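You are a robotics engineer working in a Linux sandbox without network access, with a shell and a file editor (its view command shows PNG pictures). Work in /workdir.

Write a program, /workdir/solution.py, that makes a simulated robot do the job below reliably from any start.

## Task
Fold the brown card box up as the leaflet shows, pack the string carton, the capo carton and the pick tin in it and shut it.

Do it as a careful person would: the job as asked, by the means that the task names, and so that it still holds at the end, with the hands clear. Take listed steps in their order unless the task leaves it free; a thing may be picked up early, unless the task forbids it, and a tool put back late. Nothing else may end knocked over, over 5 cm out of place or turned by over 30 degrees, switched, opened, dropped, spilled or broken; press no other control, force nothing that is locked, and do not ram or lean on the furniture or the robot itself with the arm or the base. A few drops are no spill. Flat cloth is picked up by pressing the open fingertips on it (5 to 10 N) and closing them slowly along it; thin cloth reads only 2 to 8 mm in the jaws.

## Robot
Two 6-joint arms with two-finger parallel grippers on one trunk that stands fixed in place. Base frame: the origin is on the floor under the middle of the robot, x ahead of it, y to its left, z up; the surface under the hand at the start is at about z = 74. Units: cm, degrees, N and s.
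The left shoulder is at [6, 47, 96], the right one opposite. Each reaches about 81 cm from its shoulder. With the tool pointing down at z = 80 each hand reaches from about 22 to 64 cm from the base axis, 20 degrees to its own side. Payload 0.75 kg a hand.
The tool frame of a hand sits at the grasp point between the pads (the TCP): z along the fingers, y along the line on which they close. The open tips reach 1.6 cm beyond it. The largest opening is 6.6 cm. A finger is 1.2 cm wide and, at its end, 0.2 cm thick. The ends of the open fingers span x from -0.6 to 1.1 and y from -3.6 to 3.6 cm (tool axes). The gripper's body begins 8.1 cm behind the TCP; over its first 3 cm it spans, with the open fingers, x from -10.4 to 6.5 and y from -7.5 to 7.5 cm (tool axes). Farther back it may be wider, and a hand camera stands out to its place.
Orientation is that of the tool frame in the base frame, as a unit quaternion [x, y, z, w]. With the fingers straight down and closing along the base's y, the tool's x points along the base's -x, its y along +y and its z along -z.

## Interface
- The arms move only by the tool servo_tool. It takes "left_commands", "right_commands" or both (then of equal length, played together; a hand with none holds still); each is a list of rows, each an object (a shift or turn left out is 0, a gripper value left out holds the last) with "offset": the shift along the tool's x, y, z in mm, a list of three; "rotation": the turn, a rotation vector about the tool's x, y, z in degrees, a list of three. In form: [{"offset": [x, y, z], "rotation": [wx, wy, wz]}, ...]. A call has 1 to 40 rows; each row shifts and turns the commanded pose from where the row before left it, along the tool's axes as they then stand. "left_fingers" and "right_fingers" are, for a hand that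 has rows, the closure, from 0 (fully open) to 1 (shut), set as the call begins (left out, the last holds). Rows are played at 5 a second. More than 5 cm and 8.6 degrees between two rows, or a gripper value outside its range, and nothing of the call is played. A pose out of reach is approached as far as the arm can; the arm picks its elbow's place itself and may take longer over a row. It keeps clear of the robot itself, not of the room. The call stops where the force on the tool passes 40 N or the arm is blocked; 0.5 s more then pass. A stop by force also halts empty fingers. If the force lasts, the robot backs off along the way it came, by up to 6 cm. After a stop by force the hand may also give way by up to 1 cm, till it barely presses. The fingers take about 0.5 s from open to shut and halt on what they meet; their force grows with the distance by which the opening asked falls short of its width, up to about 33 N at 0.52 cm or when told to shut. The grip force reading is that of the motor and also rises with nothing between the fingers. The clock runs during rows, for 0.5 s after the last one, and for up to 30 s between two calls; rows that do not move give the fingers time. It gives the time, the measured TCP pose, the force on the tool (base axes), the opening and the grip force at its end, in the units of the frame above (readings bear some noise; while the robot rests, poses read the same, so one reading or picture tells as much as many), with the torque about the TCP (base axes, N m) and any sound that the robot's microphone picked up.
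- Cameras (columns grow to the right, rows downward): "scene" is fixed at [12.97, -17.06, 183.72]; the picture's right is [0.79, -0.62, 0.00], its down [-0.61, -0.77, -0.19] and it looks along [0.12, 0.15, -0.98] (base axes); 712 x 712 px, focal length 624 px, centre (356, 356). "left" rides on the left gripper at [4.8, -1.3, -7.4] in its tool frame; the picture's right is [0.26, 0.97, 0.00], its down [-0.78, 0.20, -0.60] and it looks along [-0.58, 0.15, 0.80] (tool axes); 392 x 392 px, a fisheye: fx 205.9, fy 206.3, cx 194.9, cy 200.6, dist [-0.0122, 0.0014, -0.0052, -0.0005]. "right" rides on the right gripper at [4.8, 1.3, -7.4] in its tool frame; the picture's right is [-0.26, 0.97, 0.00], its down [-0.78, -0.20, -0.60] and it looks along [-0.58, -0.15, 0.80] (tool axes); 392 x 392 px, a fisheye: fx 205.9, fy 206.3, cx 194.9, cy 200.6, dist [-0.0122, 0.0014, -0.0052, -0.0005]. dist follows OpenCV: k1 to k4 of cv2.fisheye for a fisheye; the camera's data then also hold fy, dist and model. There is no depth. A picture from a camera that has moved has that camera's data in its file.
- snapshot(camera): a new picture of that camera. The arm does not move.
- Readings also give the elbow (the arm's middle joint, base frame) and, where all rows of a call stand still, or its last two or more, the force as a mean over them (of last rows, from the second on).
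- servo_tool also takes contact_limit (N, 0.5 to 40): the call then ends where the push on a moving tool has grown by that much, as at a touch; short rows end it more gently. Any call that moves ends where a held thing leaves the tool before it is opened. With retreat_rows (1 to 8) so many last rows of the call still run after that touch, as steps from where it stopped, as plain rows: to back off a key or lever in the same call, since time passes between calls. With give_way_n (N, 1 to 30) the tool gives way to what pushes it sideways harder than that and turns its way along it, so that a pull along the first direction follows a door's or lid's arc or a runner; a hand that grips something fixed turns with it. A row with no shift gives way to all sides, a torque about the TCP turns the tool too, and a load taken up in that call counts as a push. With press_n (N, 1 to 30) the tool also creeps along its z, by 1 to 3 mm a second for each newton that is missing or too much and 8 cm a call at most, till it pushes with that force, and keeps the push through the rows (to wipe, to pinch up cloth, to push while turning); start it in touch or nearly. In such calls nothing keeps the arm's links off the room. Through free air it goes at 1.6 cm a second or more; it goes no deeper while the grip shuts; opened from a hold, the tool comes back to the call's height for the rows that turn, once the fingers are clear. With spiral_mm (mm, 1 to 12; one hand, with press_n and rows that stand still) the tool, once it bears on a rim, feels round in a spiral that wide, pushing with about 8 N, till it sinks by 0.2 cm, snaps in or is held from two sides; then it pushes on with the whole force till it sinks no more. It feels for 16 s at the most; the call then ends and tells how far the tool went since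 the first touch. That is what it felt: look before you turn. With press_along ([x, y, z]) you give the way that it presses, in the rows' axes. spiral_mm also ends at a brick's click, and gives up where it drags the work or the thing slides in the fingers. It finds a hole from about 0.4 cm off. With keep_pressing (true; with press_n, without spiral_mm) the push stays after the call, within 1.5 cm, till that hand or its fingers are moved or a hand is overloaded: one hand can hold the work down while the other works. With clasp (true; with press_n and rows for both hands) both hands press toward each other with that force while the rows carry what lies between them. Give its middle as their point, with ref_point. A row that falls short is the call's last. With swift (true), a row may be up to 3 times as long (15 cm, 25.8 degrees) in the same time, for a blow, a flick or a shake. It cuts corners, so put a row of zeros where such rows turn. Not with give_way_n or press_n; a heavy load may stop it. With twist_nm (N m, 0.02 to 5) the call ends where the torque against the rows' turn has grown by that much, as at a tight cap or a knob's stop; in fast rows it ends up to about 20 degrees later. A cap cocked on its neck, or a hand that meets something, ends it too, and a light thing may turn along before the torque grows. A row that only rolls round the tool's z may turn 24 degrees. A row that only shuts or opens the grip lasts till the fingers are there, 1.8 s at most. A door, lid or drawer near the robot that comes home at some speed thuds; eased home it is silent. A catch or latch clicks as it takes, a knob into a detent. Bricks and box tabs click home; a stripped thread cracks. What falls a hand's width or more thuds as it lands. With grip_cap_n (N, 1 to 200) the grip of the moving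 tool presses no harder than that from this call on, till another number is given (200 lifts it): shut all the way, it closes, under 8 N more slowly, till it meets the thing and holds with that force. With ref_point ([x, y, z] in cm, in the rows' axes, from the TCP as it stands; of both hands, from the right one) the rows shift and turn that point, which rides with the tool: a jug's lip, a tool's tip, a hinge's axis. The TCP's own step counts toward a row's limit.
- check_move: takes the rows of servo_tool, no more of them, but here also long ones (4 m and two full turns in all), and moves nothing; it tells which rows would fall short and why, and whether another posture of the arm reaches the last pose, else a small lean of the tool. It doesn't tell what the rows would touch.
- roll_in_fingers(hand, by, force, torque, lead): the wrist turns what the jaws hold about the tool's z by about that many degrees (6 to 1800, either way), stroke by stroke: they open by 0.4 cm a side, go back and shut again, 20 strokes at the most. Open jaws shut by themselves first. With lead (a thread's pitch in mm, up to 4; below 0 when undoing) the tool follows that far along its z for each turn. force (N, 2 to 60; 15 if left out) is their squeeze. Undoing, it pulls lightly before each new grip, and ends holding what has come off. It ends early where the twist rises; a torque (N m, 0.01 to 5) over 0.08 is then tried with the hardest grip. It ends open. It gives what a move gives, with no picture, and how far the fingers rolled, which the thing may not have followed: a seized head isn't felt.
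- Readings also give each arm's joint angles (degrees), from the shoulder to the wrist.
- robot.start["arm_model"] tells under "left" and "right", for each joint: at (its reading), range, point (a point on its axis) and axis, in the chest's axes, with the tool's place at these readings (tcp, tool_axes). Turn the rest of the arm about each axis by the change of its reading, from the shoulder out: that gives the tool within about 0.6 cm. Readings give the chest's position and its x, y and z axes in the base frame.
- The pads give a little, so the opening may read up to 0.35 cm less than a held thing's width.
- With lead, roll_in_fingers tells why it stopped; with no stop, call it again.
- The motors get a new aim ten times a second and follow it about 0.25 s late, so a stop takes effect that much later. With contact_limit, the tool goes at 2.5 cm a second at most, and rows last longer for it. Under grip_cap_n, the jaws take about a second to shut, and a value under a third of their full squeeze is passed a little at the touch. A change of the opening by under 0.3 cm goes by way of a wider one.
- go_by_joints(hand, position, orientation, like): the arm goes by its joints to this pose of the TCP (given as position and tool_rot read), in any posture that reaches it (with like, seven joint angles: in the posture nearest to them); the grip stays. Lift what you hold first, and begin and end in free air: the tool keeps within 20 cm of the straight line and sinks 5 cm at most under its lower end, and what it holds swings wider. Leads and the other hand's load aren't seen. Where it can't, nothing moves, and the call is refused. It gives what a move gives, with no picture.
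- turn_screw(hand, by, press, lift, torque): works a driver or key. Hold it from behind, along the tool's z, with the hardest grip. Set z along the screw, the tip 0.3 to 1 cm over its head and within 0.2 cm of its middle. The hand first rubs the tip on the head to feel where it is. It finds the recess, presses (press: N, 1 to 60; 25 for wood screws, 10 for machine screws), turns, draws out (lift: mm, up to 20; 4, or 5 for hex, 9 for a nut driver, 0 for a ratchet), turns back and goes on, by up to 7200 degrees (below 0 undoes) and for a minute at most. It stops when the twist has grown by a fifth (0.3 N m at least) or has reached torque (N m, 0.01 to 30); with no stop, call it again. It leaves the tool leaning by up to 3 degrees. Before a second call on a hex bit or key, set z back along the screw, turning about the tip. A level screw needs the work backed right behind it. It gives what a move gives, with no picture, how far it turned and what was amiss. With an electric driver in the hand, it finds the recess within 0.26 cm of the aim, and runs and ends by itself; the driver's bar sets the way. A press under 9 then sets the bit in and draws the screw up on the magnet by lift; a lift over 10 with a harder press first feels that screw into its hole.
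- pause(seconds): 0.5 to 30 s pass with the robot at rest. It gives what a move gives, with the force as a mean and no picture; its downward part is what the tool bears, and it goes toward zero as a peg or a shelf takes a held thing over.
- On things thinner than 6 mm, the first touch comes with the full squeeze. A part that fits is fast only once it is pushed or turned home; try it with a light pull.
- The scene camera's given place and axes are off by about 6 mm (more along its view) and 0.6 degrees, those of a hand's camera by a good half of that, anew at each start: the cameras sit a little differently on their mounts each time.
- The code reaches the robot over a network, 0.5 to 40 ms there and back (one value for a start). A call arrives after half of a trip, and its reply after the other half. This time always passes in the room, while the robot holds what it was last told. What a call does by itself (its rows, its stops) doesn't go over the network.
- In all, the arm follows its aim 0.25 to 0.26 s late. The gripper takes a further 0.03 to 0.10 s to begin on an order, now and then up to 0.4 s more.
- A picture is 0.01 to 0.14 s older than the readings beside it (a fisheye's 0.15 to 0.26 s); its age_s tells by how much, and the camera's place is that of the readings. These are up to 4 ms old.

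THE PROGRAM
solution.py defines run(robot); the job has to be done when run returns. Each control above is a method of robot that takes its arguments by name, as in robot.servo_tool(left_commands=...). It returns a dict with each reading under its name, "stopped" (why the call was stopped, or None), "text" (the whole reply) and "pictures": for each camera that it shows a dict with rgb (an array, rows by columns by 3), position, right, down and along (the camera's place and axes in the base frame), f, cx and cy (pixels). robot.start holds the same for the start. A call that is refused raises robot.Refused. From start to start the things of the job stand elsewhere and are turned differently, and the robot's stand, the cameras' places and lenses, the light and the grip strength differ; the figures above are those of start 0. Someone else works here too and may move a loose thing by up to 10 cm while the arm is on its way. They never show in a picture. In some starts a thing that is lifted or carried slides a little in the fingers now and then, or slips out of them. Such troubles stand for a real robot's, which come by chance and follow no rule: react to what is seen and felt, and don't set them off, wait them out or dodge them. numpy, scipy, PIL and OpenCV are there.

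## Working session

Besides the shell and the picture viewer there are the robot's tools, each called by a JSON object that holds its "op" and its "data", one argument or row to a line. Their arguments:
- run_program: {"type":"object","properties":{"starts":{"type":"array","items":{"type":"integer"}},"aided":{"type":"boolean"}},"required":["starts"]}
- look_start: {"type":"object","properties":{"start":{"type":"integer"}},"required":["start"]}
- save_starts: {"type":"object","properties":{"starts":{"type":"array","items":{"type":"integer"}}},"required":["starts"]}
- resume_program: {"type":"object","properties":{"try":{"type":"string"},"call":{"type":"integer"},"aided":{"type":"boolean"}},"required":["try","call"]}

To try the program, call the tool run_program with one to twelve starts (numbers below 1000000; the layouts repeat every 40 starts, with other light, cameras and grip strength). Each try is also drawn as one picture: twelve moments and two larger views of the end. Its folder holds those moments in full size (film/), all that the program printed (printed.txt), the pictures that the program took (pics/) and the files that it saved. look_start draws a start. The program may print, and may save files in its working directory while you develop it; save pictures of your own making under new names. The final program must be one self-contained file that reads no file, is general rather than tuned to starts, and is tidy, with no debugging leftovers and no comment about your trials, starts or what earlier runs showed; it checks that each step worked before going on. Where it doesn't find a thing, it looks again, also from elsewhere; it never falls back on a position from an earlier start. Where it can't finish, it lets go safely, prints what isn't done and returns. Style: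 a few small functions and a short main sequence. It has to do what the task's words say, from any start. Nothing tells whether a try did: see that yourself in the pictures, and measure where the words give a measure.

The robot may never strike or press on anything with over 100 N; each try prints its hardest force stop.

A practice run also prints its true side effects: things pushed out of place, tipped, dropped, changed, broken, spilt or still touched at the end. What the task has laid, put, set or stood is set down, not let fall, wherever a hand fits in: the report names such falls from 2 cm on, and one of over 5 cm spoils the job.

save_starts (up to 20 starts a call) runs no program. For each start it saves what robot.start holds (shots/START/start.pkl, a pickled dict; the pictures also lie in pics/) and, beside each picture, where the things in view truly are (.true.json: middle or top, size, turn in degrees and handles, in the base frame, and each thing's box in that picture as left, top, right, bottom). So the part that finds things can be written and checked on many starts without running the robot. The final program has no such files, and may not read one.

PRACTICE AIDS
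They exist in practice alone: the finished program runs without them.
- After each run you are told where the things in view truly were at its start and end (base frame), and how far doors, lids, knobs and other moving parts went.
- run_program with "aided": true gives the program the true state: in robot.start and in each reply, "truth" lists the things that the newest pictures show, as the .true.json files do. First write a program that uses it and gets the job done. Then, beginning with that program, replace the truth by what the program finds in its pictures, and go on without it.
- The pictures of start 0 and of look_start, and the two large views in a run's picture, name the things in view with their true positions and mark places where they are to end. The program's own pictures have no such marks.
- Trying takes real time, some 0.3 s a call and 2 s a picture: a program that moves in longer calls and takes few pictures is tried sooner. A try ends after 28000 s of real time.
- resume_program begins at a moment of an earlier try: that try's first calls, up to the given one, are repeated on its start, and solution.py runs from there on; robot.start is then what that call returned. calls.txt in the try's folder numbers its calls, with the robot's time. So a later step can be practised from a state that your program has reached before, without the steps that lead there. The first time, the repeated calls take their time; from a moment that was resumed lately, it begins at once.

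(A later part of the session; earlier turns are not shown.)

View /workdir/v/b.png

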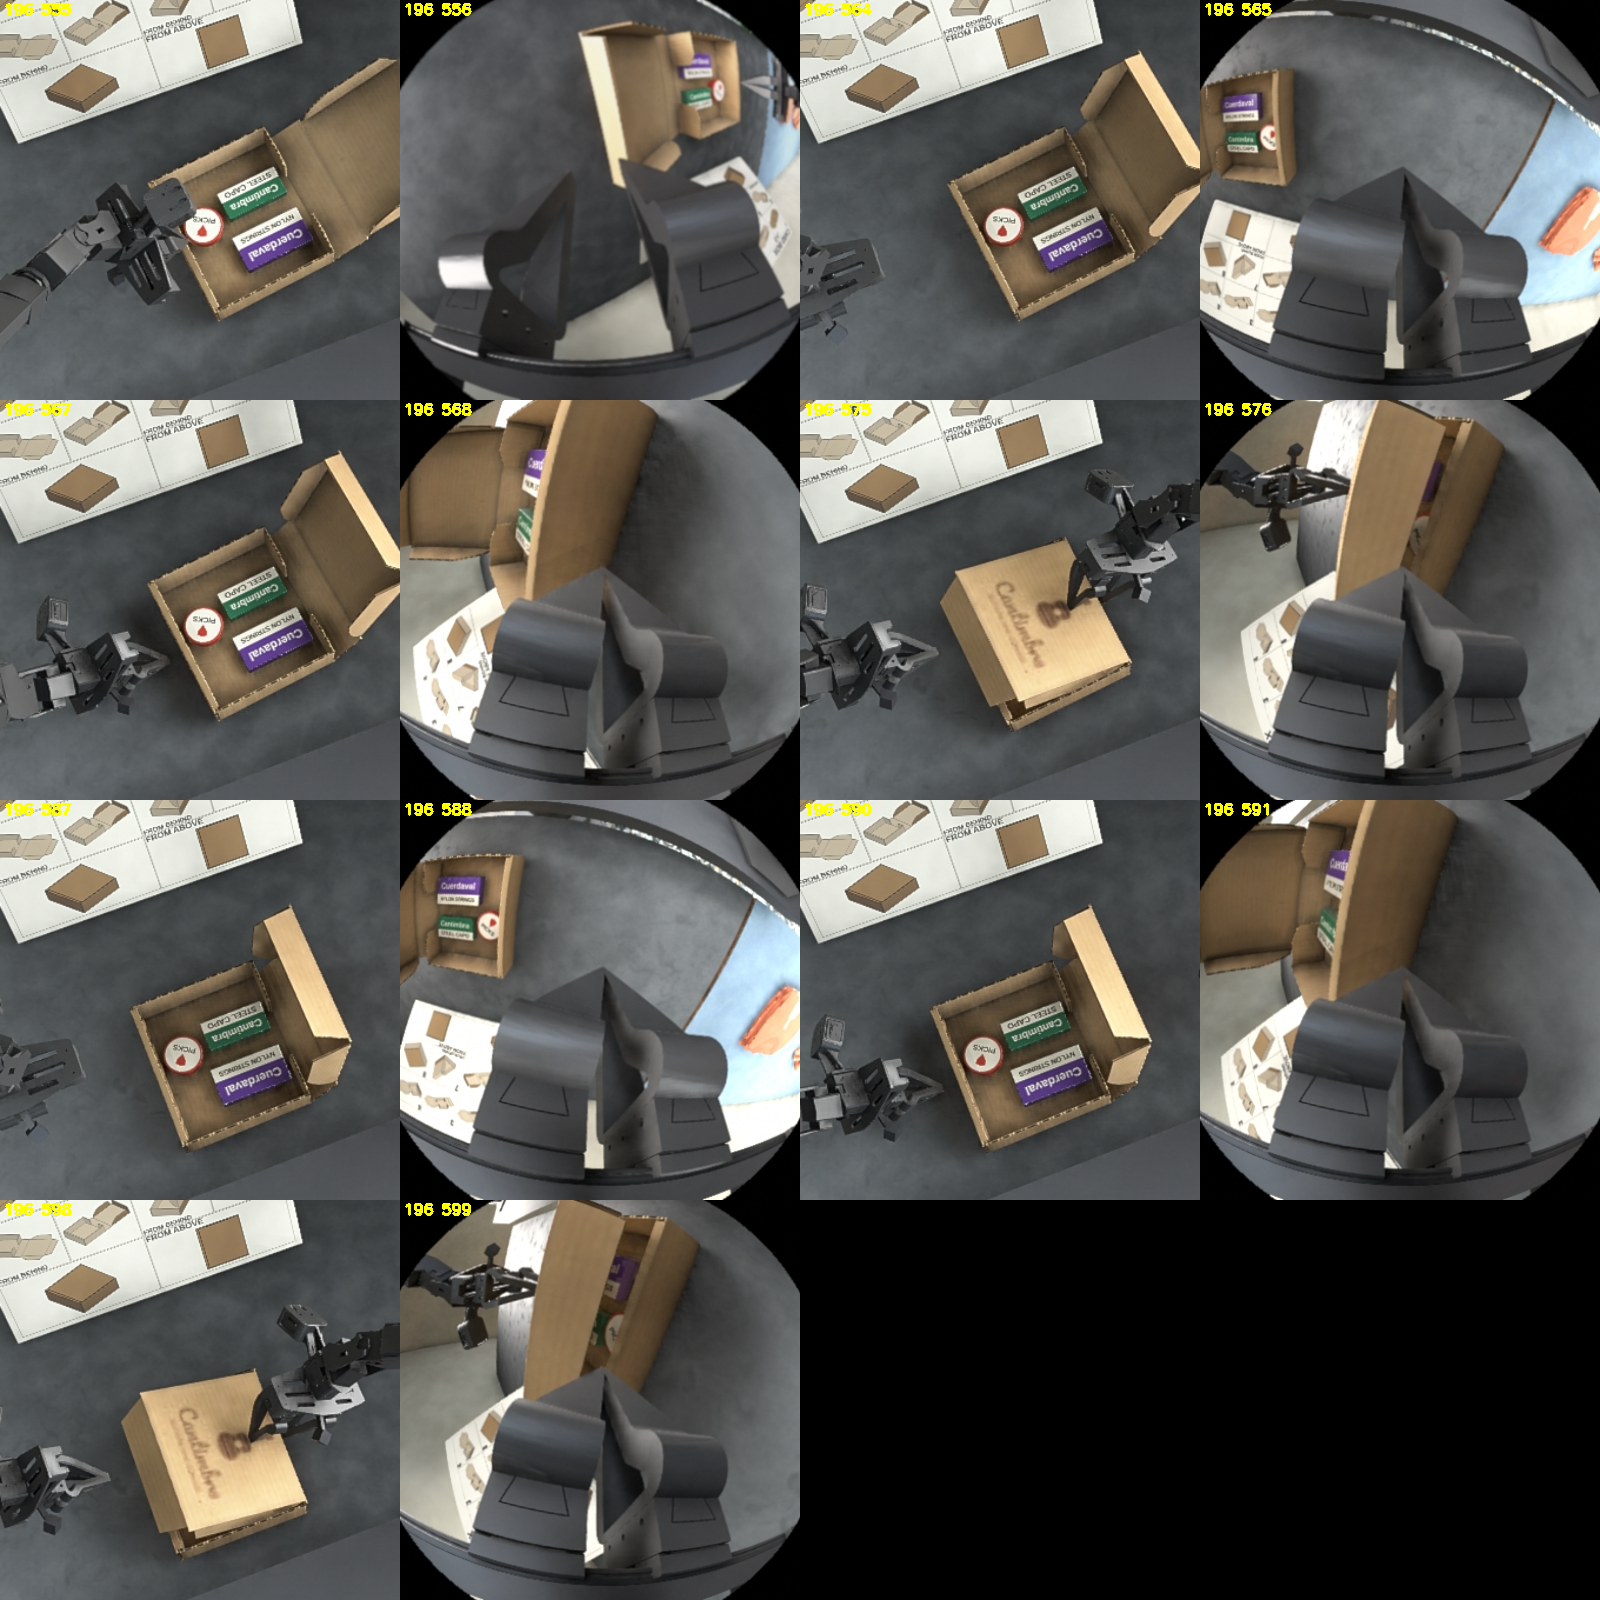

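View /workdir/v/a.png

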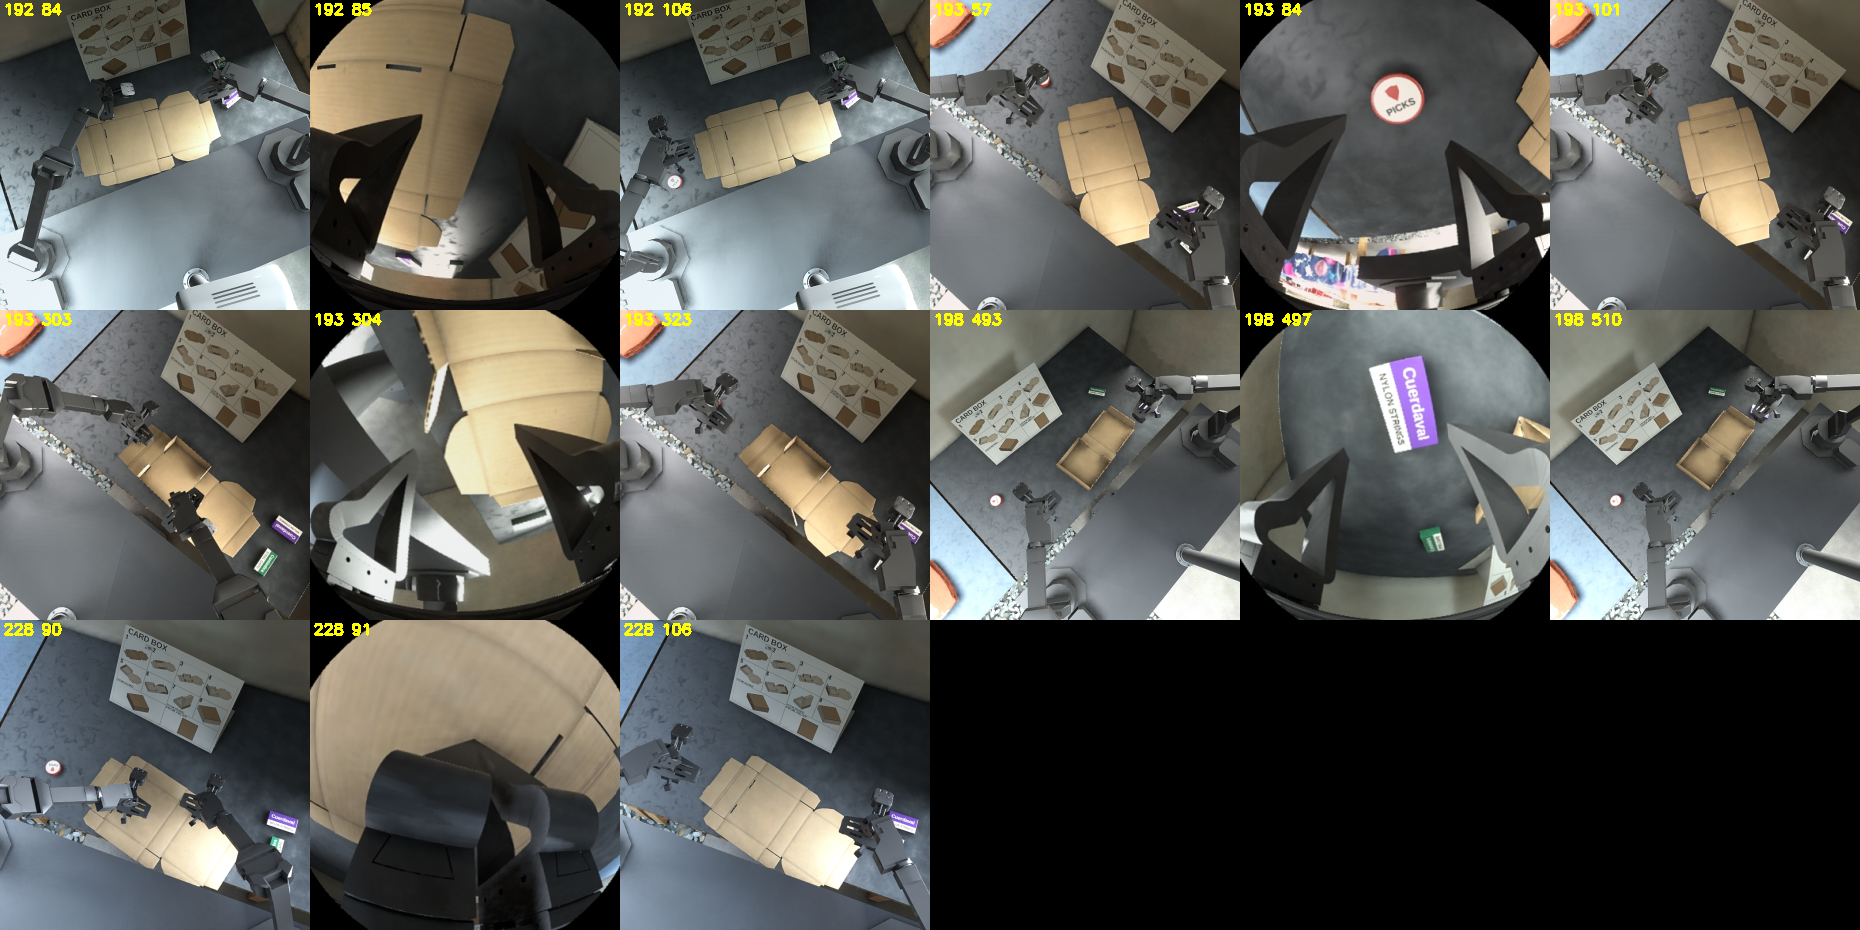

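{"op": "run_program", "data": {
  "starts": [202,205,206,208,213,214,215,216,217,223,225,229]
}}

```text
start 202: the program ran to its end; ended at 1220 s after 630 calls; force stops 0; side effects: none; picture: runs/100_start202/film.png
truly, at the start (base frame, cm): brown card box middle [43.7, -1.6, 74.1], turned -170.0 degrees; string carton middle [66.7, -38.9, 74.8], turned 163.0 degrees; brown card box inside top [43.8, -1.7, 74.3], turned -170.0 degrees; capo carton middle [38.4, -46.3, 74.8], turned -89.0 degrees; pick tin middle [47.9, 29.0, 74.8], turned 5.0 degrees; brown card box right lid wing middle [36.7, -25.7, 74.1], turned to 0.0 degrees (shut 90.0, open 0.0); brown card box lid middle [47.7, -23.3, 74.1], turned to 0.0 degrees (shut 90.0, open 0.0); brown card box right back ear middle [33.6, -14.9, 74.1], turned to 0.0 degrees (shut 90.0, open 0.0); brown card box back wall middle [45.8, -12.7, 74.1], turned to -0.0 degrees (shut 90.0, open 0.0); brown card box lid flap middle [49.6, -33.5, 74.1], turned to 0.0 degrees (shut 90.0, open 0.0); brown card box right front ear middle [29.6, 7.3, 74.1], turned to -0.0 degrees (shut 90.0, open 0.0); brown card box left lid wing middle [58.8, -21.7, 74.1], turned to 0.0 degrees (shut 90.0, open 0.0); brown card box front wall middle [41.7, 9.6, 74.1], turned to -0.0 degrees (shut 90.0, open 0.0); brown card box right side middle [31.6, -3.8, 74.1], turned to 0.0 degrees (shut 90.0, open 0.0); brown card box wall top middle [41.2, 12.5, 74.1], turned to -0.0 degrees (shut 90.0, open 0.0); brown card box inner wall middle [40.6, 15.4, 74.1], turned to -0.0 degrees (shut 90.0, open 0.0)
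truly, at the end (base frame, cm): brown card box middle [38.0, 1.8, 74.1], turned -173.0 degrees; brown card box inside top [38.0, 1.6, 74.3], turned -173.0 degrees; brown card box wall top middle [36.9, 10.1, 79.5], turned to 78.3 degrees (shut 90.0, open 0.0); brown card box front wall middle [36.9, 10.4, 76.8], turned to 89.6 degrees (shut 90.0, open 0.0); brown card box inner wall middle [37.0, 9.7, 77.0], turned to 100.8 degrees (shut 90.0, open 0.0); brown card box lid flap middle [37.1, 9.3, 76.9], turned to 86.3 degrees (shut 90.0, open 0.0); brown card box right back ear middle [32.4, -7.3, 76.8], turned to 90.2 degrees (shut 90.0, open 0.0); brown card box back wall middle [39.1, -6.9, 76.8], turned to 87.7 degrees (shut 90.0, open 0.0); brown card box lid middle [38.1, 1.1, 79.3], turned to 93.5 degrees (shut 90.0, open 0.0); brown card box right lid wing middle [29.0, 0.2, 77.2], turned to 90.9 degrees (shut 90.0, open 0.0); brown card box right side middle [28.4, 0.6, 76.8], turned to 89.7 degrees (shut 90.0, open 0.0); brown card box left side middle [47.6, 3.0, 76.8], turned to 89.7 degrees (shut 90.0, open 0.0)
truly, parts that move: brown card box right lid wing turns from 90 (shut) to 0 (open) degrees: 0 at the start, 0 to 162.4 on the way, 90.9 at the end; brown card box lid turns from 90 (shut) to 0 (open) degrees: 0 at the start, -0.9 to 94.3 on the way, 93.5 at the end; brown card box right back ear turns from 90 (shut) to 0 (open) degrees: 0 at the start, -36.8 to 155.5 on the way, 90.2 at the end; brown card box back wall turns from 90 (shut) to 0 (open) degrees: -0 at the start, -2.1 to 90.6 on the way, 87.7 at the end; brown card box lid flap turns from 90 (shut) to 0 (open) degrees: 0 at the start, 0 to 124.2 on the way, 86.3 at the end; brown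 card box right front ear turns from 90 (shut) to 0 (open) degrees: -0 at the start, -36.9 to 151.1 on the way, 89.6 at the end; brown card box left lid wing turns from 90 (shut) to 0 (open) degrees: 0 at the start, 0 to 162.6 on the way, 93.6 at the end; brown card box front wall turns from 90 (shut) to 0 (open) degrees: -0 at the start, -0.2 to 90.9 on the way, 89.6 at the end

start 205: the program ran to its end; ended at 1188 s after 629 calls; force stops 0; side effects: none; picture: runs/100_start205/film.png
truly, at the start (base frame, cm): brown card box middle [33.6, 4.2, 74.1], turned 158.0 degrees; string carton middle [34.1, -38.1, 74.8], turned -65.0 degrees; brown card box inside top [33.5, 4.1, 74.3], turned 158.0 degrees; capo carton middle [47.9, -42.6, 74.8], turned -146.0 degrees; pick tin middle [24.9, 46.1, 74.8], turned 103.0 degrees; brown card box left lid wing middle [35.6, -20.8, 74.1], turned to 0.0 degrees (shut 90.0, open 0.0); brown card box lid middle [25.3, -16.3, 74.1], turned to -0.0 degrees (shut 90.0, open 0.0); brown card box left back ear middle [40.8, -10.8, 74.1], turned to 0.0 degrees (shut 90.0, open 0.0); brown card box lid flap middle [21.4, -25.9, 74.1], turned to 0.0 degrees (shut 90.0, open 0.0); brown card box front wall middle [37.8, 14.7, 74.1], turned to -0.0 degrees (shut 90.0, open 0.0); brown card box back wall middle [29.3, -6.3, 74.1], turned to -0.0 degrees (shut 90.0, open 0.0); brown card box wall top middle [38.9, 17.5, 74.1], turned to -0.0 degrees (shut 90.0, open 0.0); brown card box right side middle [22.2, 8.8, 74.1], turned to 0.0 degrees (shut 90.0, open 0.0); brown card box inner wall middle [40.0, 20.2, 74.1], turned to -0.0 degrees (shut 90.0, open 0.0); brown card box right front ear middle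 [26.4, 19.3, 74.1], turned to -0.0 degrees (shut 90.0, open 0.0); brown card box left side middle [45.0, -0.4, 74.1], turned to 0.0 degrees (shut 90.0, open 0.0)
truly, at the end (base frame, cm): brown card box middle [37.5, 2.5, 74.1], turned -175.0 degrees; brown card box inside top [37.5, 2.3, 74.3], turned -175.0 degrees; brown card box wall top middle [36.7, 10.8, 79.5], turned to 78.7 degrees (shut 90.0, open 0.0); brown card box front wall middle [36.6, 11.1, 76.8], turned to 89.6 degrees (shut 90.0, open 0.0); brown card box inner wall middle [36.7, 10.4, 77.0], turned to 100.4 degrees (shut 90.0, open 0.0); brown card box lid flap middle [36.7, 10.0, 77.0], turned to 86.6 degrees (shut 90.0, open 0.0); brown card box right back ear middle [31.5, -6.4, 76.8], turned to 89.8 degrees (shut 90.0, open 0.0); brown card box back wall middle [38.3, -6.2, 76.8], turned to 87.7 degrees (shut 90.0, open 0.0); brown card box lid middle [37.5, 1.8, 79.3], turned to 93.2 degrees (shut 90.0, open 0.0); brown card box right lid wing middle [28.4, 1.2, 77.2], turned to 90.5 degrees (shut 90.0, open 0.0); brown card box right side middle [27.8, 1.6, 76.8], turned to 89.6 degrees (shut 90.0, open 0.0); brown card box left side middle [47.1, 3.4, 76.8], turned to 89.5 degrees (shut 90.0, open 0.0)
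truly, parts that move: brown card box left lid wing turns from 90 (shut) to 0 (open) degrees: 0 at the start, 0 to 163.4 on the way, 96.5 at the end; brown card box lid turns from 90 (shut) to 0 (open) degrees: -0 at the start, -0.9 to 93.2 on the way, 93.2 at the end; brown card box left back ear turns from 90 (shut) to 0 (open) degrees: 0 at the start, -28 to 151.6 on the way, 89.5 at the end; brown card box lid flap turns from 90 (shut) to 0 (open) degrees: 0 at the start, 0 to 120.7 on the way, 86.6 at the end; brown card box front wall turns from 90 (shut) to 0 (open) degrees: -0 at the start, -1.1 to 90.8 on the way, 89.6 at the end; brown card box back wall turns from 90 (shut) to 0 (open) degrees: -0 at the start, -1.9 to 90.5 on the way, 87.7 at the end; brown card box wall top turns from 90 (shut) to 0 (open) degrees: -0 at the start, -0.2 to 81.1 on the way, 78.7 at the end; brown card box right side turns from 90 (shut) to 0 (open) degrees: 0 at the start, 0 to 156 on the way, 89.6 at the end

start 206: the program ran to its end; ended at 1329 s after 714 calls; force stops 2, the hardest at 40 N; side effects: none; picture: runs/100_start206/film.png
truly, at the start (base frame, cm): brown card box middle [31.7, -3.2, 74.1], turned 163.0 degrees; string carton middle [36.9, -52.9, 74.8], turned -68.0 degrees; brown card box inside top [31.6, -3.4, 74.3], turned 163.0 degrees; capo carton middle [46.2, -34.5, 74.8], turned -98.0 degrees; pick tin middle [25.7, 21.6, 74.8], turned 95.0 degrees; brown card box left lid wing middle [36.0, -27.9, 74.1], turned to 0.0 degrees (shut 90.0, open 0.0); brown card box right side middle [19.9, 0.3, 74.1], turned to 0.0 degrees (shut 90.0, open 0.0); brown card box lid flap middle [22.4, -34.3, 74.1], turned to 0.0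 degrees (shut 90.0, open 0.0); brown card box front wall middle [34.9, 7.7, 74.1], turned to -0.0 degrees (shut 90.0, open 0.0); brown card box wall top middle [35.7, 10.5, 74.1], turned to -0.0 degrees (shut 90.0, open 0.0); brown card box right front ear middle [23.1, 11.1, 74.1], turned to -0.0 degrees (shut 90.0, open 0.0); brown card box back wall middle [28.4, -14.1, 74.1], turned to -0.0 degrees (shut 90.0, open 0.0); brown card box lid middle [25.4, -24.4, 74.1], turned to 0.0 degrees (shut 90.0, open 0.0); brown card box inner wall middle [36.6, 13.3, 74.1], turned to -0.0 degrees (shut 90.0, open 0.0); brown card box left side middle [43.5, -6.7, 74.1], turned to 0.0 degrees (shut 90.0, open 0.0); brown card box right back ear middle [16.7, -10.5, 74.1], turned to 0.0 degrees (shut 90.0, open 0.0)
truly, at the end (base frame, cm): brown card box middle [38.8, 1.9, 74.1], turned -173.0 degrees; brown card box inside top [38.8, 1.7, 74.3], turned -173.0 degrees; brown card box wall top middle [37.7, 10.2, 79.5], turned to 78.4 degrees (shut 90.0, open 0.0); brown card box front wall middle [37.7, 10.5, 76.8], turned to 89.6 degrees (shut 90.0, open 0.0); brown card box inner wall middle [37.8, 9.8, 77.0], turned to 100.6 degrees (shut 90.0, open 0.0); brown card box lid flap middle [37.8, 9.4, 76.8], turned to 86.1 degrees (shut 90.0, open 0.0); brown card box right back ear middle [33.2, -7.2, 76.8], turned to 89.5 degrees (shut 90.0, open 0.0); brown card box back wall middle [39.9, -6.8, 76.8], turned to 87.7 degrees (shut 90.0, open 0.0); brown card box lid middle [38.9, 1.2, 79.2], turned to 93.7 degrees (shut 90.0, open 0.0); brown card box right side middle [29.2, 0.7, 76.8], turned to 89.7 degrees (shut 90.0, open 0.0); brown card box right lid wing middle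 [29.7, 0.3, 77.2], turned to 90.6 degrees (shut 90.0, open 0.0); brown card box left side middle [48.4, 3.1, 76.8], turned to 89.6 degrees (shut 90.0, open 0.0); leaflet middle [63.5, -5.7, 87.3], turned -97.0 degrees
truly, parts that move: brown card box left lid wing turns from 90 (shut) to 0 (open) degrees: 0 at the start, 0 to 160.7 on the way, 94.1 at the end; brown card box right side turns from 90 (shut) to 0 (open) degrees: 0 at the start, 0 to 149.9 on the way, 89.7 at the end; brown card box lid flap turns from 90 (shut) to 0 (open) degrees: 0 at the start, 0 to 119.6 on the way, 86.1 at the end; brown card box front wall turns from 90 (shut) to 0 (open) degrees: -0 at the start, -0.5 to 90.9 on the way, 89.6 at the end; brown card box wall top turns from 90 (shut) to 0 (open) degrees: -0 at the start, -0.5 to 80.5 on the way, 78.4 at the end; brown card box right front ear turns from 90 (shut) to 0 (open) degrees: -0 at the start, -40.8 to 152.1 on the way, 89.6 at the end; brown card box back wall turns from 90 (shut) to 0 (open) degrees: -0 at the start, -2.1 to 90.5 on the way, 87.7 at the end; brown card box lid turns from 90 (shut) to 0 (open) degrees: 0 at the start, -0.9 to 93.7 on the way, 93.7 at the end

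start 208: the program ran to its end; ended at 1211 s after 629 calls; force stops 0; side effects: none; picture: runs/100_start208/film.png
truly, at the start (base frame, cm): brown card box middle [29.5, 12.8, 74.1], turned -164.0 degrees; string carton middle [48.1, -27.6, 74.8], turned -93.0 degrees; brown card box inside top [29.6, 12.6, 74.3], turned -164.0 degrees; capo carton middle [59.0, -16.0, 74.8], turned 81.0 degrees; pick tin middle [30.6, 43.7, 74.8], turned 113.0 degrees; brown card box lid middle [35.7, -8.5, 74.1], turned to 0.0 degrees (shut 90.0, open 0.0); brown card box back wall middle [32.7, 1.9, 74.1], turned to -0.0 degrees (shut 90.0, open 0.0); brown card box left front ear middle [38.2, 27.0, 74.1], turned to -0.0 degrees (shut 90.0, open 0.0); brown card box right lid wing middle [25.0, -11.9, 74.1], turned to 0.0 degrees (shut 90.0, open 0.0); brown card box left lid wing middle [46.6, -5.6, 74.1], turned to 0.0 degrees (shut 90.0, open 0.0); brown card box lid flap middle [38.6, -18.4, 74.1], turned to 0.0 degrees (shut 90.0, open 0.0); brown card box right back ear middle [20.9, -1.5, 74.1], turned to 0.0 degrees (shut 90.0, open 0.0); brown card box left back ear middle [44.5, 5.4, 74.1], turned to 0.0 degrees (shut 90.0, open 0.0); brown card box left side middle [41.3, 16.2, 74.1], turned to 0.0 degrees (shut 90.0, open 0.0); brown card box front wall middle [26.3, 23.7, 74.1], turned to -0.0 degrees (shut 90.0, open 0.0); brown card box wall top middle [25.5, 26.5, 74.1], turned to -0.0 degrees (shut 90.0, open 0.0)
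truly, at the end (base frame, cm): brown card box middle [38.8, 1.0, 74.1], turned -174.0 degrees; brown card box inside top [38.8, 0.9, 74.3], turned -174.0 degrees; brown card box wall top middle [37.9, 9.3, 79.5], turned to 78.3 degrees (shut 90.0, open 0.0); brown card box front wall middle [37.9, 9.7, 76.8], turned to 89.6 degrees (shut 90.0, open 0.0); brown card box inner wall middle [38.0, 9.0, 77.0], turned to 100.7 degrees (shut 90.0, open 0.0); brown card box right back ear middle [33.0, -7.9, 76.8], turned to 90.0 degrees (shut 90.0, open 0.0); brown card box lid flap middle [38.0, 8.5, 76.7], turned to 85.8 degrees (shut 90.0, open 0.0); brown card box back wall middle [39.7, -7.7, 76.8], turned to 87.8 degrees (shut 90.0, open 0.0); brown card box lid middle [38.9, 0.3, 79.2], turned to 94.0 degrees (shut 90.0, open 0.0); brown card box right lid wing middle [29.7, -0.3, 77.1], turned to 90.5 degrees (shut 90.0, open 0.0); brown card box right side middle [29.2, 0.0, 76.8], turned to 89.7 degrees (shut 90.0, open 0.0); brown card box left side middle [48.4, 2.0, 76.8], turned to 89.7 degrees (shut 90.0, open 0.0); leaflet middle [64.8, 14.5, 87.3], turned -96.0 degrees
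truly, parts that move: brown card box lid turns from 90 (shut) to 0 (open) degrees: 0 at the start, -0.8 to 94.1 on the way, 94 at the end; brown card box back wall turns from 90 (shut) to 0 (open) degrees: -0 at the start, -1.7 to 90.5 on the way, 87.8 at the end; brown card box left front ear turns from 90 (shut) to 0 (open) degrees: -0 at the start, -30.8 to 149.1 on the way, 89.6 at the end; brown card box right lid wing turns from 90 (shut) to 0 (open) degrees: 0 at the start, 0 to 161.5 on the way, 90.5 at the end; brown card box left lid wing turns from 90 (shut) to 0 (open) degrees: 0 at the start, 0 to 161.6 on the way, 93.8 at the end; brown card box lid flap turns from 90 (shut) to 0 (open) degrees: 0 at the start, 0 to 124.4 on the way, 85.8 at the end; brown card box right back ear turns from 90 (shut) to 0 (open) degrees: 0 at the start, -50 to 155.3 on the way, 90 at the end; brown card box left back ear turns from 90 (shut) to 0 (open) degrees: 0 at the start, -30.8 to 154.8 on the way, 89.7 at the end

start 213: the program ran to its end; ended at 1194 s after 623 calls; force stops 0; side effects: none; picture: runs/100_start213/film.png
truly, at the start (base frame, cm): brown card box middle [33.8, 1.0, 74.1], turned 178.0 degrees; string carton middle [34.3, -49.1, 74.8], turned 157.0 degrees; brown card box inside top [33.8, 0.8, 74.3], turned 178.0 degrees; capo carton middle [60.5, -40.9, 74.8], turned -138.0 degrees; pick tin middle [40.4, 28.0, 74.8], turned 102.0 degrees; brown card box lid flap middle [32.4, -31.5, 74.1], turned to 0.0 degrees (shut 90.0, open 0.0); brown card box left lid wing middle [44.1, -22.0, 74.1], turned to 0.0 degrees (shut 90.0, open 0.0); brown card box front wall middle [34.3, 12.3, 74.1], turned to -0.0 degrees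 (shut 90.0, open 0.0); brown card box right side middle [21.5, 1.5, 74.1], turned to 0.0 degrees (shut 90.0, open 0.0); brown card box right front ear middle [22.0, 12.8, 74.1], turned to -0.0 degrees (shut 90.0, open 0.0); brown card box lid middle [32.8, -21.1, 74.1], turned to 0.0 degrees (shut 90.0, open 0.0); brown card box wall top middle [34.4, 15.3, 74.1], turned to -0.0 degrees (shut 90.0, open 0.0); brown card box inner wall middle [34.6, 18.2, 74.1], turned to -0.0 degrees (shut 90.0, open 0.0); brown card box back wall middle [33.3, -10.3, 74.1], turned to -0.0 degrees (shut 90.0, open 0.0); brown card box right back ear middle [21.0, -9.7, 74.1], turned to 0.0 degrees (shut 90.0, open 0.0); brown card box left side middle [46.1, 0.5, 74.1], turned to 0.0 degrees (shut 90.0, open 0.0)
truly, at the end (base frame, cm): brown card box middle [38.4, 1.2, 74.1], turned -174.0 degrees; brown card box inside top [38.4, 1.0, 74.3], turned -174.0 degrees; brown card box wall top middle [37.4, 9.5, 79.5], turned to 77.9 degrees (shut 90.0, open 0.0); brown card box right back ear middle [32.6, -7.8, 76.8], turned to 89.8 degrees (shut 90.0, open 0.0); brown card box front wall middle [37.4, 9.8, 76.8], turned to 89.6 degrees (shut 90.0, open 0.0); brown card box inner wall middle [37.5, 9.1, 77.0], turned to 101.2 degrees (shut 90.0, open 0.0); brown card box lid flap middle [37.5, 8.7, 76.8], turned to 86.2 degrees (shut 90.0, open 0.0); brown card box back wall middle [39.3, -7.5, 76.8], turned to 87.7 degrees (shut 90.0, open 0.0); brown card box lid middle [38.4, 0.5, 79.3], turned to 93.6 degrees (shut 90.0, open 0.0); brown card box right lid wing middle [29.3, -0.2, 77.2], turned to 90.8 degrees (shut 90.0, open 0.0); brown card box right side middle [28.8,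 0.1, 76.8], turned to 89.7 degrees (shut 90.0, open 0.0); brown card box left side middle [48.0, 2.2, 76.8], turned to 89.7 degrees (shut 90.0, open 0.0); leaflet middle [62.1, -4.8, 87.3], turned -92.0 degrees
truly, parts that move: brown card box lid flap turns from 90 (shut) to 0 (open) degrees: 0 at the start, 0 to 128.4 on the way, 86.2 at the end; brown card box left lid wing turns from 90 (shut) to 0 (open) degrees: 0 at the start, -0.5 to 161.4 on the way, 94.6 at the end; brown card box front wall turns from 90 (shut) to 0 (open) degrees: -0 at the start, -2.1 to 91 on the way, 89.6 at the end; brown card box right side turns from 90 (shut) to 0 (open) degrees: 0 at the start, 0 to 151.4 on the way, 89.7 at the end; brown card box right front ear turns from 90 (shut) to 0 (open) degrees: -0 at the start, -46.5 to 151.7 on the way, 89.6 at the end; brown card box lid turns from 90 (shut) to 0 (open) degrees: 0 at the start, -0.2 to 94.4 on the way, 93.6 at the end; brown card box wall top turns from 90 (shut) to 0 (open) degrees: -0 at the start, -1.2 to 80.5 on the way, 77.9 at the end; brown card box inner wall turns from 90 (shut) to 0 (open) degrees: -0 at the start, -0.1 to 128.3 on the way, 101.2 at the end

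start 214: the program ran to its end; ended at 1152 s after 588 calls; force stops 0; side effects: none; picture: runs/100_start214/film.png
truly, at the start (base frame, cm): brown card box middle [35.9, -5.9, 74.1], turned -12.0 degrees; string carton middle [45.7, -42.0, 74.8], turned -5.0 degrees; brown card box inside top [35.9, -5.7, 74.3], turned -12.0 degrees; capo carton middle [44.6, -32.0, 74.8], turned 171.0 degrees; pick tin middle [24.2, 37.5, 74.8], turned 167.0 degrees; brown card box back wall middle [38.3, 5.2, 74.1], turned to -0.0 degrees (shut 90.0, open 0.0); brown card box left back ear middle [26.2, 7.7, 74.1], turned to 0.0 degrees (shut 90.0, open 0.0); brown card box lid middle [40.5, 15.8, 74.1], turned to 0.0 degrees (shut 90.0, open 0.0); brown card box left side middle [23.9, -3.3, 74.1], turned to 0.0 degrees (shut 90.0, open 0.0); brown card box left lid wing middle [29.5, 18.5, 74.1], turned to 0.0 degrees (shut 90.0, open 0.0); brown card box right back ear middle [50.3, 2.6, 74.1], turned to 0.0 degrees (shut 90.0, open 0.0); brown card box right side middle [48.0, -8.4, 74.1], turned to 0.0 degrees (shut 90.0, open 0.0); brown card box right lid wing middle [51.6, 13.8, 74.1], turned to 0.0 degrees (shut 90.0, open 0.0); brown card box right front ear middle [45.6, -19.4, 74.1], turned to -0.0 degrees (shut 90.0, open 0.0); brown card box front wall middle [33.6, -16.9, 74.1], turned to -0.0 degrees (shut 90.0, open 0.0); brown card box inner wall middle [32.3, -22.7, 74.1], turned to -0.0 degrees (shut 90.0, open 0.0)
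truly, at the end (base frame, cm): brown card box middle [38.0, -2.4, 74.1], turned -7.0 degrees; string carton middle [34.0, -3.8, 75.1], turned 83.0 degrees; brown card box inside top [38.0, -2.2, 74.3], turned -7.0 degrees; capo carton middle [41.1, -4.9, 75.1], turned 83.0 degrees; pick tin middle [40.7, 2.1, 75.1], turned 69.0 degrees; brown card box wall top middle [36.9, -10.6, 79.5], turned to 78.4 degrees (shut 90.0, open 0.0); brown card box left front ear middle [30.2, -9.8, 76.8], turned to 89.6 degrees (shut 90.0, open 0.0); brown card box front wall middle [36.9, -11.0, 76.8], turned to 89.6 degrees (shut 90.0, open 0.0); brown card box inner wall middle [37.0, -10.3, 77.0], turned to 100.7 degrees (shut 90.0, open 0.0); brown card box lid flap middle [37.0, -9.8, 77.0], turned to 86.7 degrees (shut 90.0, open 0.0); brown card box left back ear middle [32.3, 6.8, 76.8], turned to 89.5 degrees (shut 90.0, open 0.0); brown card box back wall middle [39.1, 6.3, 76.8], turned to 87.7 degrees (shut 90.0, open 0.0); brown card box lid middle [38.1, -1.7, 79.3], turned to 93.1 degrees (shut 90.0, open 0.0); brown card box left lid wing middle [28.9, -0.8, 77.3], turned to 89.9 degrees (shut 90.0, open 0.0); brown card box left side middle [28.4, -1.2, 76.8], turned to 89.6 degrees (shut 90.0, open 0.0); brown card box right back ear middle [45.7, 5.1, 76.8], turned to 89.5 degrees (shut 90.0, open 0.0)
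truly, parts that move: brown card box back wall turns from 90 (shut) to 0 (open) degrees: -0 at the start, -1.8 to 90.5 on the way, 87.7 at the end; brown card box left back ear turns from 90 (shut) to 0 (open) degrees: 0 at the start, -35.7 to 155.3 on the way, 89.5 at the end; brown card box lid turns from 90 (shut) to 0 (open) degrees: 0 at the start, -0.8 to 93.1 on the way, 93.1 at the end; brown card box left side turns from 90 (shut) to 0 (open) degrees: 0 at the start, 0 to 148.6 on the way, 89.6 at the end; brown card box left lid wing turns from 90 (shut) to 0 (open) degrees: 0 at the start, 0 to 157.9 on the way, 89.9 at the end; brown card box right back ear turns from 90 (shut) to 0 (open) degrees: 0 at the start, -28 to 152.7 on the way, 89.5 at the end; brown card box right side turns from 90 (shut) to 0 (open) degrees: 0 at the start, 0 to 147 on the way, 88.7 at the end; brown card box right lid wing turns from 90 (shut) to 0 (open) degrees: 0 at the start, 0 to 161.5 on the way, 92.1 at the end

start 215: the program ran to its end; ended at 1206 s after 624 calls; force stops 1, the hardest at 40 N; side effects: none; picture: runs/100_start215/film.png
truly, at the start (base frame, cm): brown card box middle [30.8, 11.9, 74.1], turned 175.0 degrees; string carton middle [30.9, -48.1, 74.8], turned 170.0 degrees; brown card box inside top [30.8, 11.7, 74.3], turned 175.0 degrees; capo carton middle [41.5, -27.8, 74.8], turned 50.0 degrees; pick tin middle [33.8, 45.8, 74.8], turned 54.0 degrees; brown card box front wall middle [31.7, 23.1, 74.1], turned to -0.0 degrees (shut 90.0, open 0.0); brown card box wall top middle [32.0, 26.1, 74.1], turned to -0.0 degrees (shut 90.0, open 0.0); brown card box left front ear middle [44.0, 22.0, 74.1], turned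 to -0.0 degrees (shut 90.0, open 0.0); brown card box left lid wing middle [40.1, -11.5, 74.1], turned to 0.0 degrees (shut 90.0, open 0.0); brown card box inner wall middle [32.2, 29.1, 74.1], turned to -0.0 degrees (shut 90.0, open 0.0); brown card box lid flap middle [28.1, -20.5, 74.1], turned to 0.0 degrees (shut 90.0, open 0.0); brown card box left side middle [43.1, 10.8, 74.1], turned to 0.0 degrees (shut 90.0, open 0.0); brown card box lid middle [28.9, -10.2, 74.1], turned to 0.0 degrees (shut 90.0, open 0.0); brown card box right front ear middle [19.5, 24.1, 74.1], turned to -0.0 degrees (shut 90.0, open 0.0); brown card box left back ear middle [42.1, -0.4, 74.1], turned to 0.0 degrees (shut 90.0, open 0.0); brown card box right side middle [18.5, 12.9, 74.1], turned to 0.0 degrees (shut 90.0, open 0.0)
truly, at the end (base frame, cm): brown card box middle [36.6, 2.1, 74.1], turned -174.0 degrees; brown card box inside top [36.6, 2.0, 74.3], turned -174.0 degrees; brown card box wall top middle [35.7, 10.4, 79.5], turned to 78.3 degrees (shut 90.0, open 0.0); brown card box front wall middle [35.7, 10.8, 76.8], turned to 89.6 degrees (shut 90.0, open 0.0); brown card box inner wall middle [35.7, 10.1, 77.0], turned to 100.7 degrees (shut 90.0, open 0.0); brown card box lid flap middle [35.8, 9.6, 77.0], turned to 86.8 degrees (shut 90.0, open 0.0); brown card box right back ear middle [30.9, -6.9, 76.8], turned to 89.7 degrees (shut 90.0, open 0.0); brown card box back wall middle [37.6, -6.6, 76.8], turned to 87.7 degrees (shut 90.0, open 0.0); brown card box lid middle [36.7, 1.4, 79.3], turned to 93.0 degrees (shut 90.0, open 0.0); brown card box right lid wing middle [27.5, 0.7, 77.3], turned to 89.9 degrees (shut 90.0, open 0.0); brown card box right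 side middle [27.0, 1.0, 76.8], turned to 89.6 degrees (shut 90.0, open 0.0); brown card box left side middle [46.2, 3.2, 76.8], turned to 89.5 degrees (shut 90.0, open 0.0); leaflet middle [64.1, -3.6, 87.3], turned -86.0 degrees
truly, parts that move: brown card box front wall turns from 90 (shut) to 0 (open) degrees: -0 at the start, -0.4 to 90.7 on the way, 89.6 at the end; brown card box wall top turns from 90 (shut) to 0 (open) degrees: -0 at the start, -0.3 to 80.5 on the way, 78.3 at the end; brown card box left front ear turns from 90 (shut) to 0 (open) degrees: -0 at the start, -29.5 to 149.8 on the way, 89.6 at the end; brown card box left lid wing turns from 90 (shut) to 0 (open) degrees: 0 at the start, 0 to 161.8 on the way, 92.9 at the end; brown card box inner wall turns from 90 (shut) to 0 (open) degrees: -0 at the start, -0 to 126 on the way, 100.7 at the end; brown card box lid flap turns from 90 (shut) to 0 (open) degrees: 0 at the start, 0 to 122.1 on the way, 86.8 at the end; brown card box left side turns from 90 (shut) to 0 (open) degrees: 0 at the start, 0 to 147.3 on the way, 89.5 at the end; brown card box lid turns from 90 (shut) to 0 (open) degrees: 0 at the start, -0.7 to 93 on the way, 93 at the end

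start 216: the program ran to its end; ended at 1173 s after 630 calls; force stops 0; side effects: none; picture: runs/100_start216/film.png
truly, at the start (base frame, cm): brown card box middle [45.0, 5.3, 74.1], turned 168.0 degrees; string carton middle [37.2, -41.7, 74.8], turned 23.0 degrees; brown card box inside top [45.0, 5.1, 74.3], turned 168.0 degrees; capo carton middle [51.8, -40.0, 74.8], turned 154.0 degrees; pick tin middle [48.0, 35.5, 74.8], turned -82.0 degrees; brown card box right side middle [32.9, 7.8, 74.1], turned to 0.0 degrees (shut 90.0, open 0.0); brown card box right front ear middle [35.2, 18.8, 74.1], turned to -0.0 degrees (shut 90.0, open 0.0); brown card box right back ear middle [30.6, -3.2, 74.1], turned to 0.0 degrees (shut 90.0, open 0.0); brown card box front wall middle [47.3, 16.4, 74.1], turned to -0.0 degrees (shut 90.0, open 0.0); brown card box wall top middle [47.9, 19.3, 74.1], turned to -0.0 degrees (shut 90.0, open 0.0); brown card box inner wall middle [48.5, 22.2, 74.1], turned to -0.0 degrees (shut 90.0, open 0.0); brown card box back wall middle [42.7, -5.8, 74.1], turned to -0.0 degrees (shut 90.0, open 0.0); brown card box right lid wing middle [29.4, -14.4, 74.1], turned to 0.0 degrees (shut 90.0, open 0.0); brown card box lid middle [40.5, -16.3, 74.1], turned to 0.0 degrees (shut 90.0, open 0.0); brown card box lid flap middle [38.3, -26.5, 74.1], turned to 0.0 degrees (shut 90.0, open 0.0); brown card box left side middle [57.0, 2.8, 74.1], turned to 0.0 degrees (shut 90.0, open 0.0)
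truly, at the end (base frame, cm): brown card box middle [37.9, 2.6, 74.1], turned -174.0 degrees; brown card box inside top [37.9, 2.4, 74.3], turned -174.0 degrees; brown card box wall top middle [37.0, 10.9, 79.5], turned to 79.1 degrees (shut 90.0, open 0.0); brown card box front wall middle [36.9, 11.2, 76.8], turned to 89.6 degrees (shut 90.0, open 0.0); brown card box inner wall middle [37.0, 10.5, 77.0], turned to 100.0 degrees (shut 90.0, open 0.0); brown card box lid flap middle [37.1, 10.1, 76.8], turned to 86.0 degrees (shut 90.0, open 0.0); brown card box right back ear middle [32.1, -6.4, 76.8], turned to 90.0 degrees (shut 90.0, open 0.0); brown card box back wall middle [38.8, -6.1, 76.8], turned to 87.7 degrees (shut 90.0, open 0.0); brown card box lid middle [38.0, 1.9, 79.2], turned to 93.8 degrees (shut 90.0, open 0.0); brown card box right side middle [28.3, 1.6, 76.8], turned to 89.7 degrees (shut 90.0, open 0.0); brown card box right lid wing middle [28.8, 1.2, 77.2], turned to 90.3 degrees (shut 90.0, open 0.0); brown card box left side middle [47.5, 3.7, 76.8], turned to 89.7 degrees (shut 90.0, open 0.0)
truly, parts that move: brown card box right side turns from 90 (shut) to 0 (open) degrees: 0 at the start, 0 to 150.2 on the way, 89.7 at the end; brown card box right front ear turns from 90 (shut) to 0 (open) degrees: -0 at the start, -42.1 to 152.3 on the way, 89.6 at the end; brown card box right back ear turns from 90 (shut) to 0 (open) degrees: 0 at the start, -42 to 155.5 on the way, 90 at the end; brown card box front wall turns from 90 (shut) to 0 (open) degrees: -0 at the start, -1.7 to 90.7 on the way, 89.6 at the end; brown card box wall top turns from 90 (shut) to 0 (open) degrees: -0 at the start, -0.3 to 81.2 on the way, 79.1 at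 the end; brown card box inner wall turns from 90 (shut) to 0 (open) degrees: -0 at the start, -0 to 125.7 on the way, 100 at the end; brown card box back wall turns from 90 (shut) to 0 (open) degrees: -0 at the start, -1.8 to 90.6 on the way, 87.7 at the end; brown card box right lid wing turns from 90 (shut) to 0 (open) degrees: 0 at the start, 0 to 160.3 on the way, 90.3 at the end

start 217: the program ran to its end; ended at 1324 s after 690 calls; force stops 0; side effects: none; picture: runs/100_start217/film.png
truly, at the start (base frame, cm): brown card box middle [32.7, -3.0, 74.1], turned 166.0 degrees; string carton middle [30.4, -46.6, 74.8], turned -138.0 degrees; brown card box inside top [32.7, -3.2, 74.3], turned 166.0 degrees; capo carton middle [49.8, -31.0, 74.8], turned -31.0 degrees; pick tin middle [29.3, 28.6, 74.8], turned -76.0 degrees; brown card box front wall middle [35.5, 8.0, 74.1], turned to -0.0 degrees (shut 90.0, open 0.0); brown card box wall top middle [36.2, 10.9, 74.1], turned to -0.0 degrees (shut 90.0, open 0.0); brown card box inner wall middle [36.9, 13.7, 74.1], turned to -0.0 degrees (shut 90.0, open 0.0); brown card box left front ear middle [47.4, 4.9, 74.1], turned to -0.0 degrees (shut 90.0, open 0.0); brown card box left side middle [44.7, -6.0, 74.1], turned to 0.0 degrees (shut 90.0, open 0.0); brown card box right front ear middle [23.5, 10.9, 74.1], turned to -0.0 degrees (shut 90.0, open 0.0); brown card box right side middle [20.8, -0.1, 74.1], turned to 0.0 degrees (shut 90.0, open 0.0); brown card box back wall middle [30.0, -14.0, 74.1], turned to -0.0 degrees (shut 90.0, open 0.0); brown card box left lid wing middle [38.3, -27.5, 74.1], turned to 0.0 degrees (shut 90.0, open 0.0); brown card box left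 back ear middle [42.0, -16.9, 74.1], turned to 0.0 degrees (shut 90.0, open 0.0); brown card box right back ear middle [18.1, -11.0, 74.1], turned to 0.0 degrees (shut 90.0, open 0.0)
truly, at the end (base frame, cm): brown card box inside top [35.6, 3.4, 74.3], turned -172.0 degrees; brown card box wall top middle [34.5, 11.8, 79.5], turned to 79.1 degrees (shut 90.0, open 0.0); brown card box front wall middle [34.5, 12.2, 76.8], turned to 89.6 degrees (shut 90.0, open 0.0); brown card box inner wall middle [34.5, 11.4, 77.0], turned to 100.0 degrees (shut 90.0, open 0.0); brown card box lid flap middle [34.6, 11.0, 76.8], turned to 86.0 degrees (shut 90.0, open 0.0); brown card box right back ear middle [30.0, -5.6, 76.8], turned to 89.9 degrees (shut 90.0, open 0.0); brown card box back wall middle [36.8, -5.1, 76.8], turned to 87.7 degrees (shut 90.0, open 0.0); brown card box lid middle [35.7, 2.8, 79.2], turned to 93.9 degrees (shut 90.0, open 0.0); brown card box right lid wing middle [26.6, 1.9, 77.1], turned to 90.3 degrees (shut 90.0, open 0.0); brown card box right side middle [26.0, 2.3, 76.8], turned to 89.7 degrees (shut 90.0, open 0.0); brown card box left side middle [45.2, 4.8, 76.8], turned to 89.6 degrees (shut 90.0, open 0.0); leaflet middle [64.4, 4.6, 87.3], turned -91.0 degrees
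truly, parts that move: brown card box front wall turns from 90 (shut) to 0 (open) degrees: -0 at the start, -1.5 to 91.1 on the way, 89.6 at the end; brown card box wall top turns from 90 (shut) to 0 (open) degrees: -0 at the start, -0.6 to 81.4 on the way, 79.1 at the end; brown card box inner wall turns from 90 (shut) to 0 (open) degrees: -0 at the start, -0 to 128 on the way, 100 at the end; brown card box left front ear turns from 90 (shut) to 0 (open) degrees: -0 at the start, -34.7 to 149.8 on the way, 89.6 at the end; brown card box left side turns from 90 (shut) to 0 (open) degrees: 0 at the start, 0 to 148.6 on the way, 89.6 at the end; brown card box right front ear turns from 90 (shut) to 0 (open) degrees: -0 at the start, -51.3 to 152.5 on the way, 89.6 at the end; brown card box right side turns from 90 (shut) to 0 (open) degrees: 0 at the start, 0 to 152.7 on the way, 89.7 at the end; brown card box back wall turns from 90 (shut) to 0 (open) degrees: -0 at the start, -2.3 to 90.5 on the way, 87.7 at the end

start 223: the program ran to its end; ended at 1400 s after 728 calls; force stops 0; side effects: none; picture: runs/100_start223/film.png
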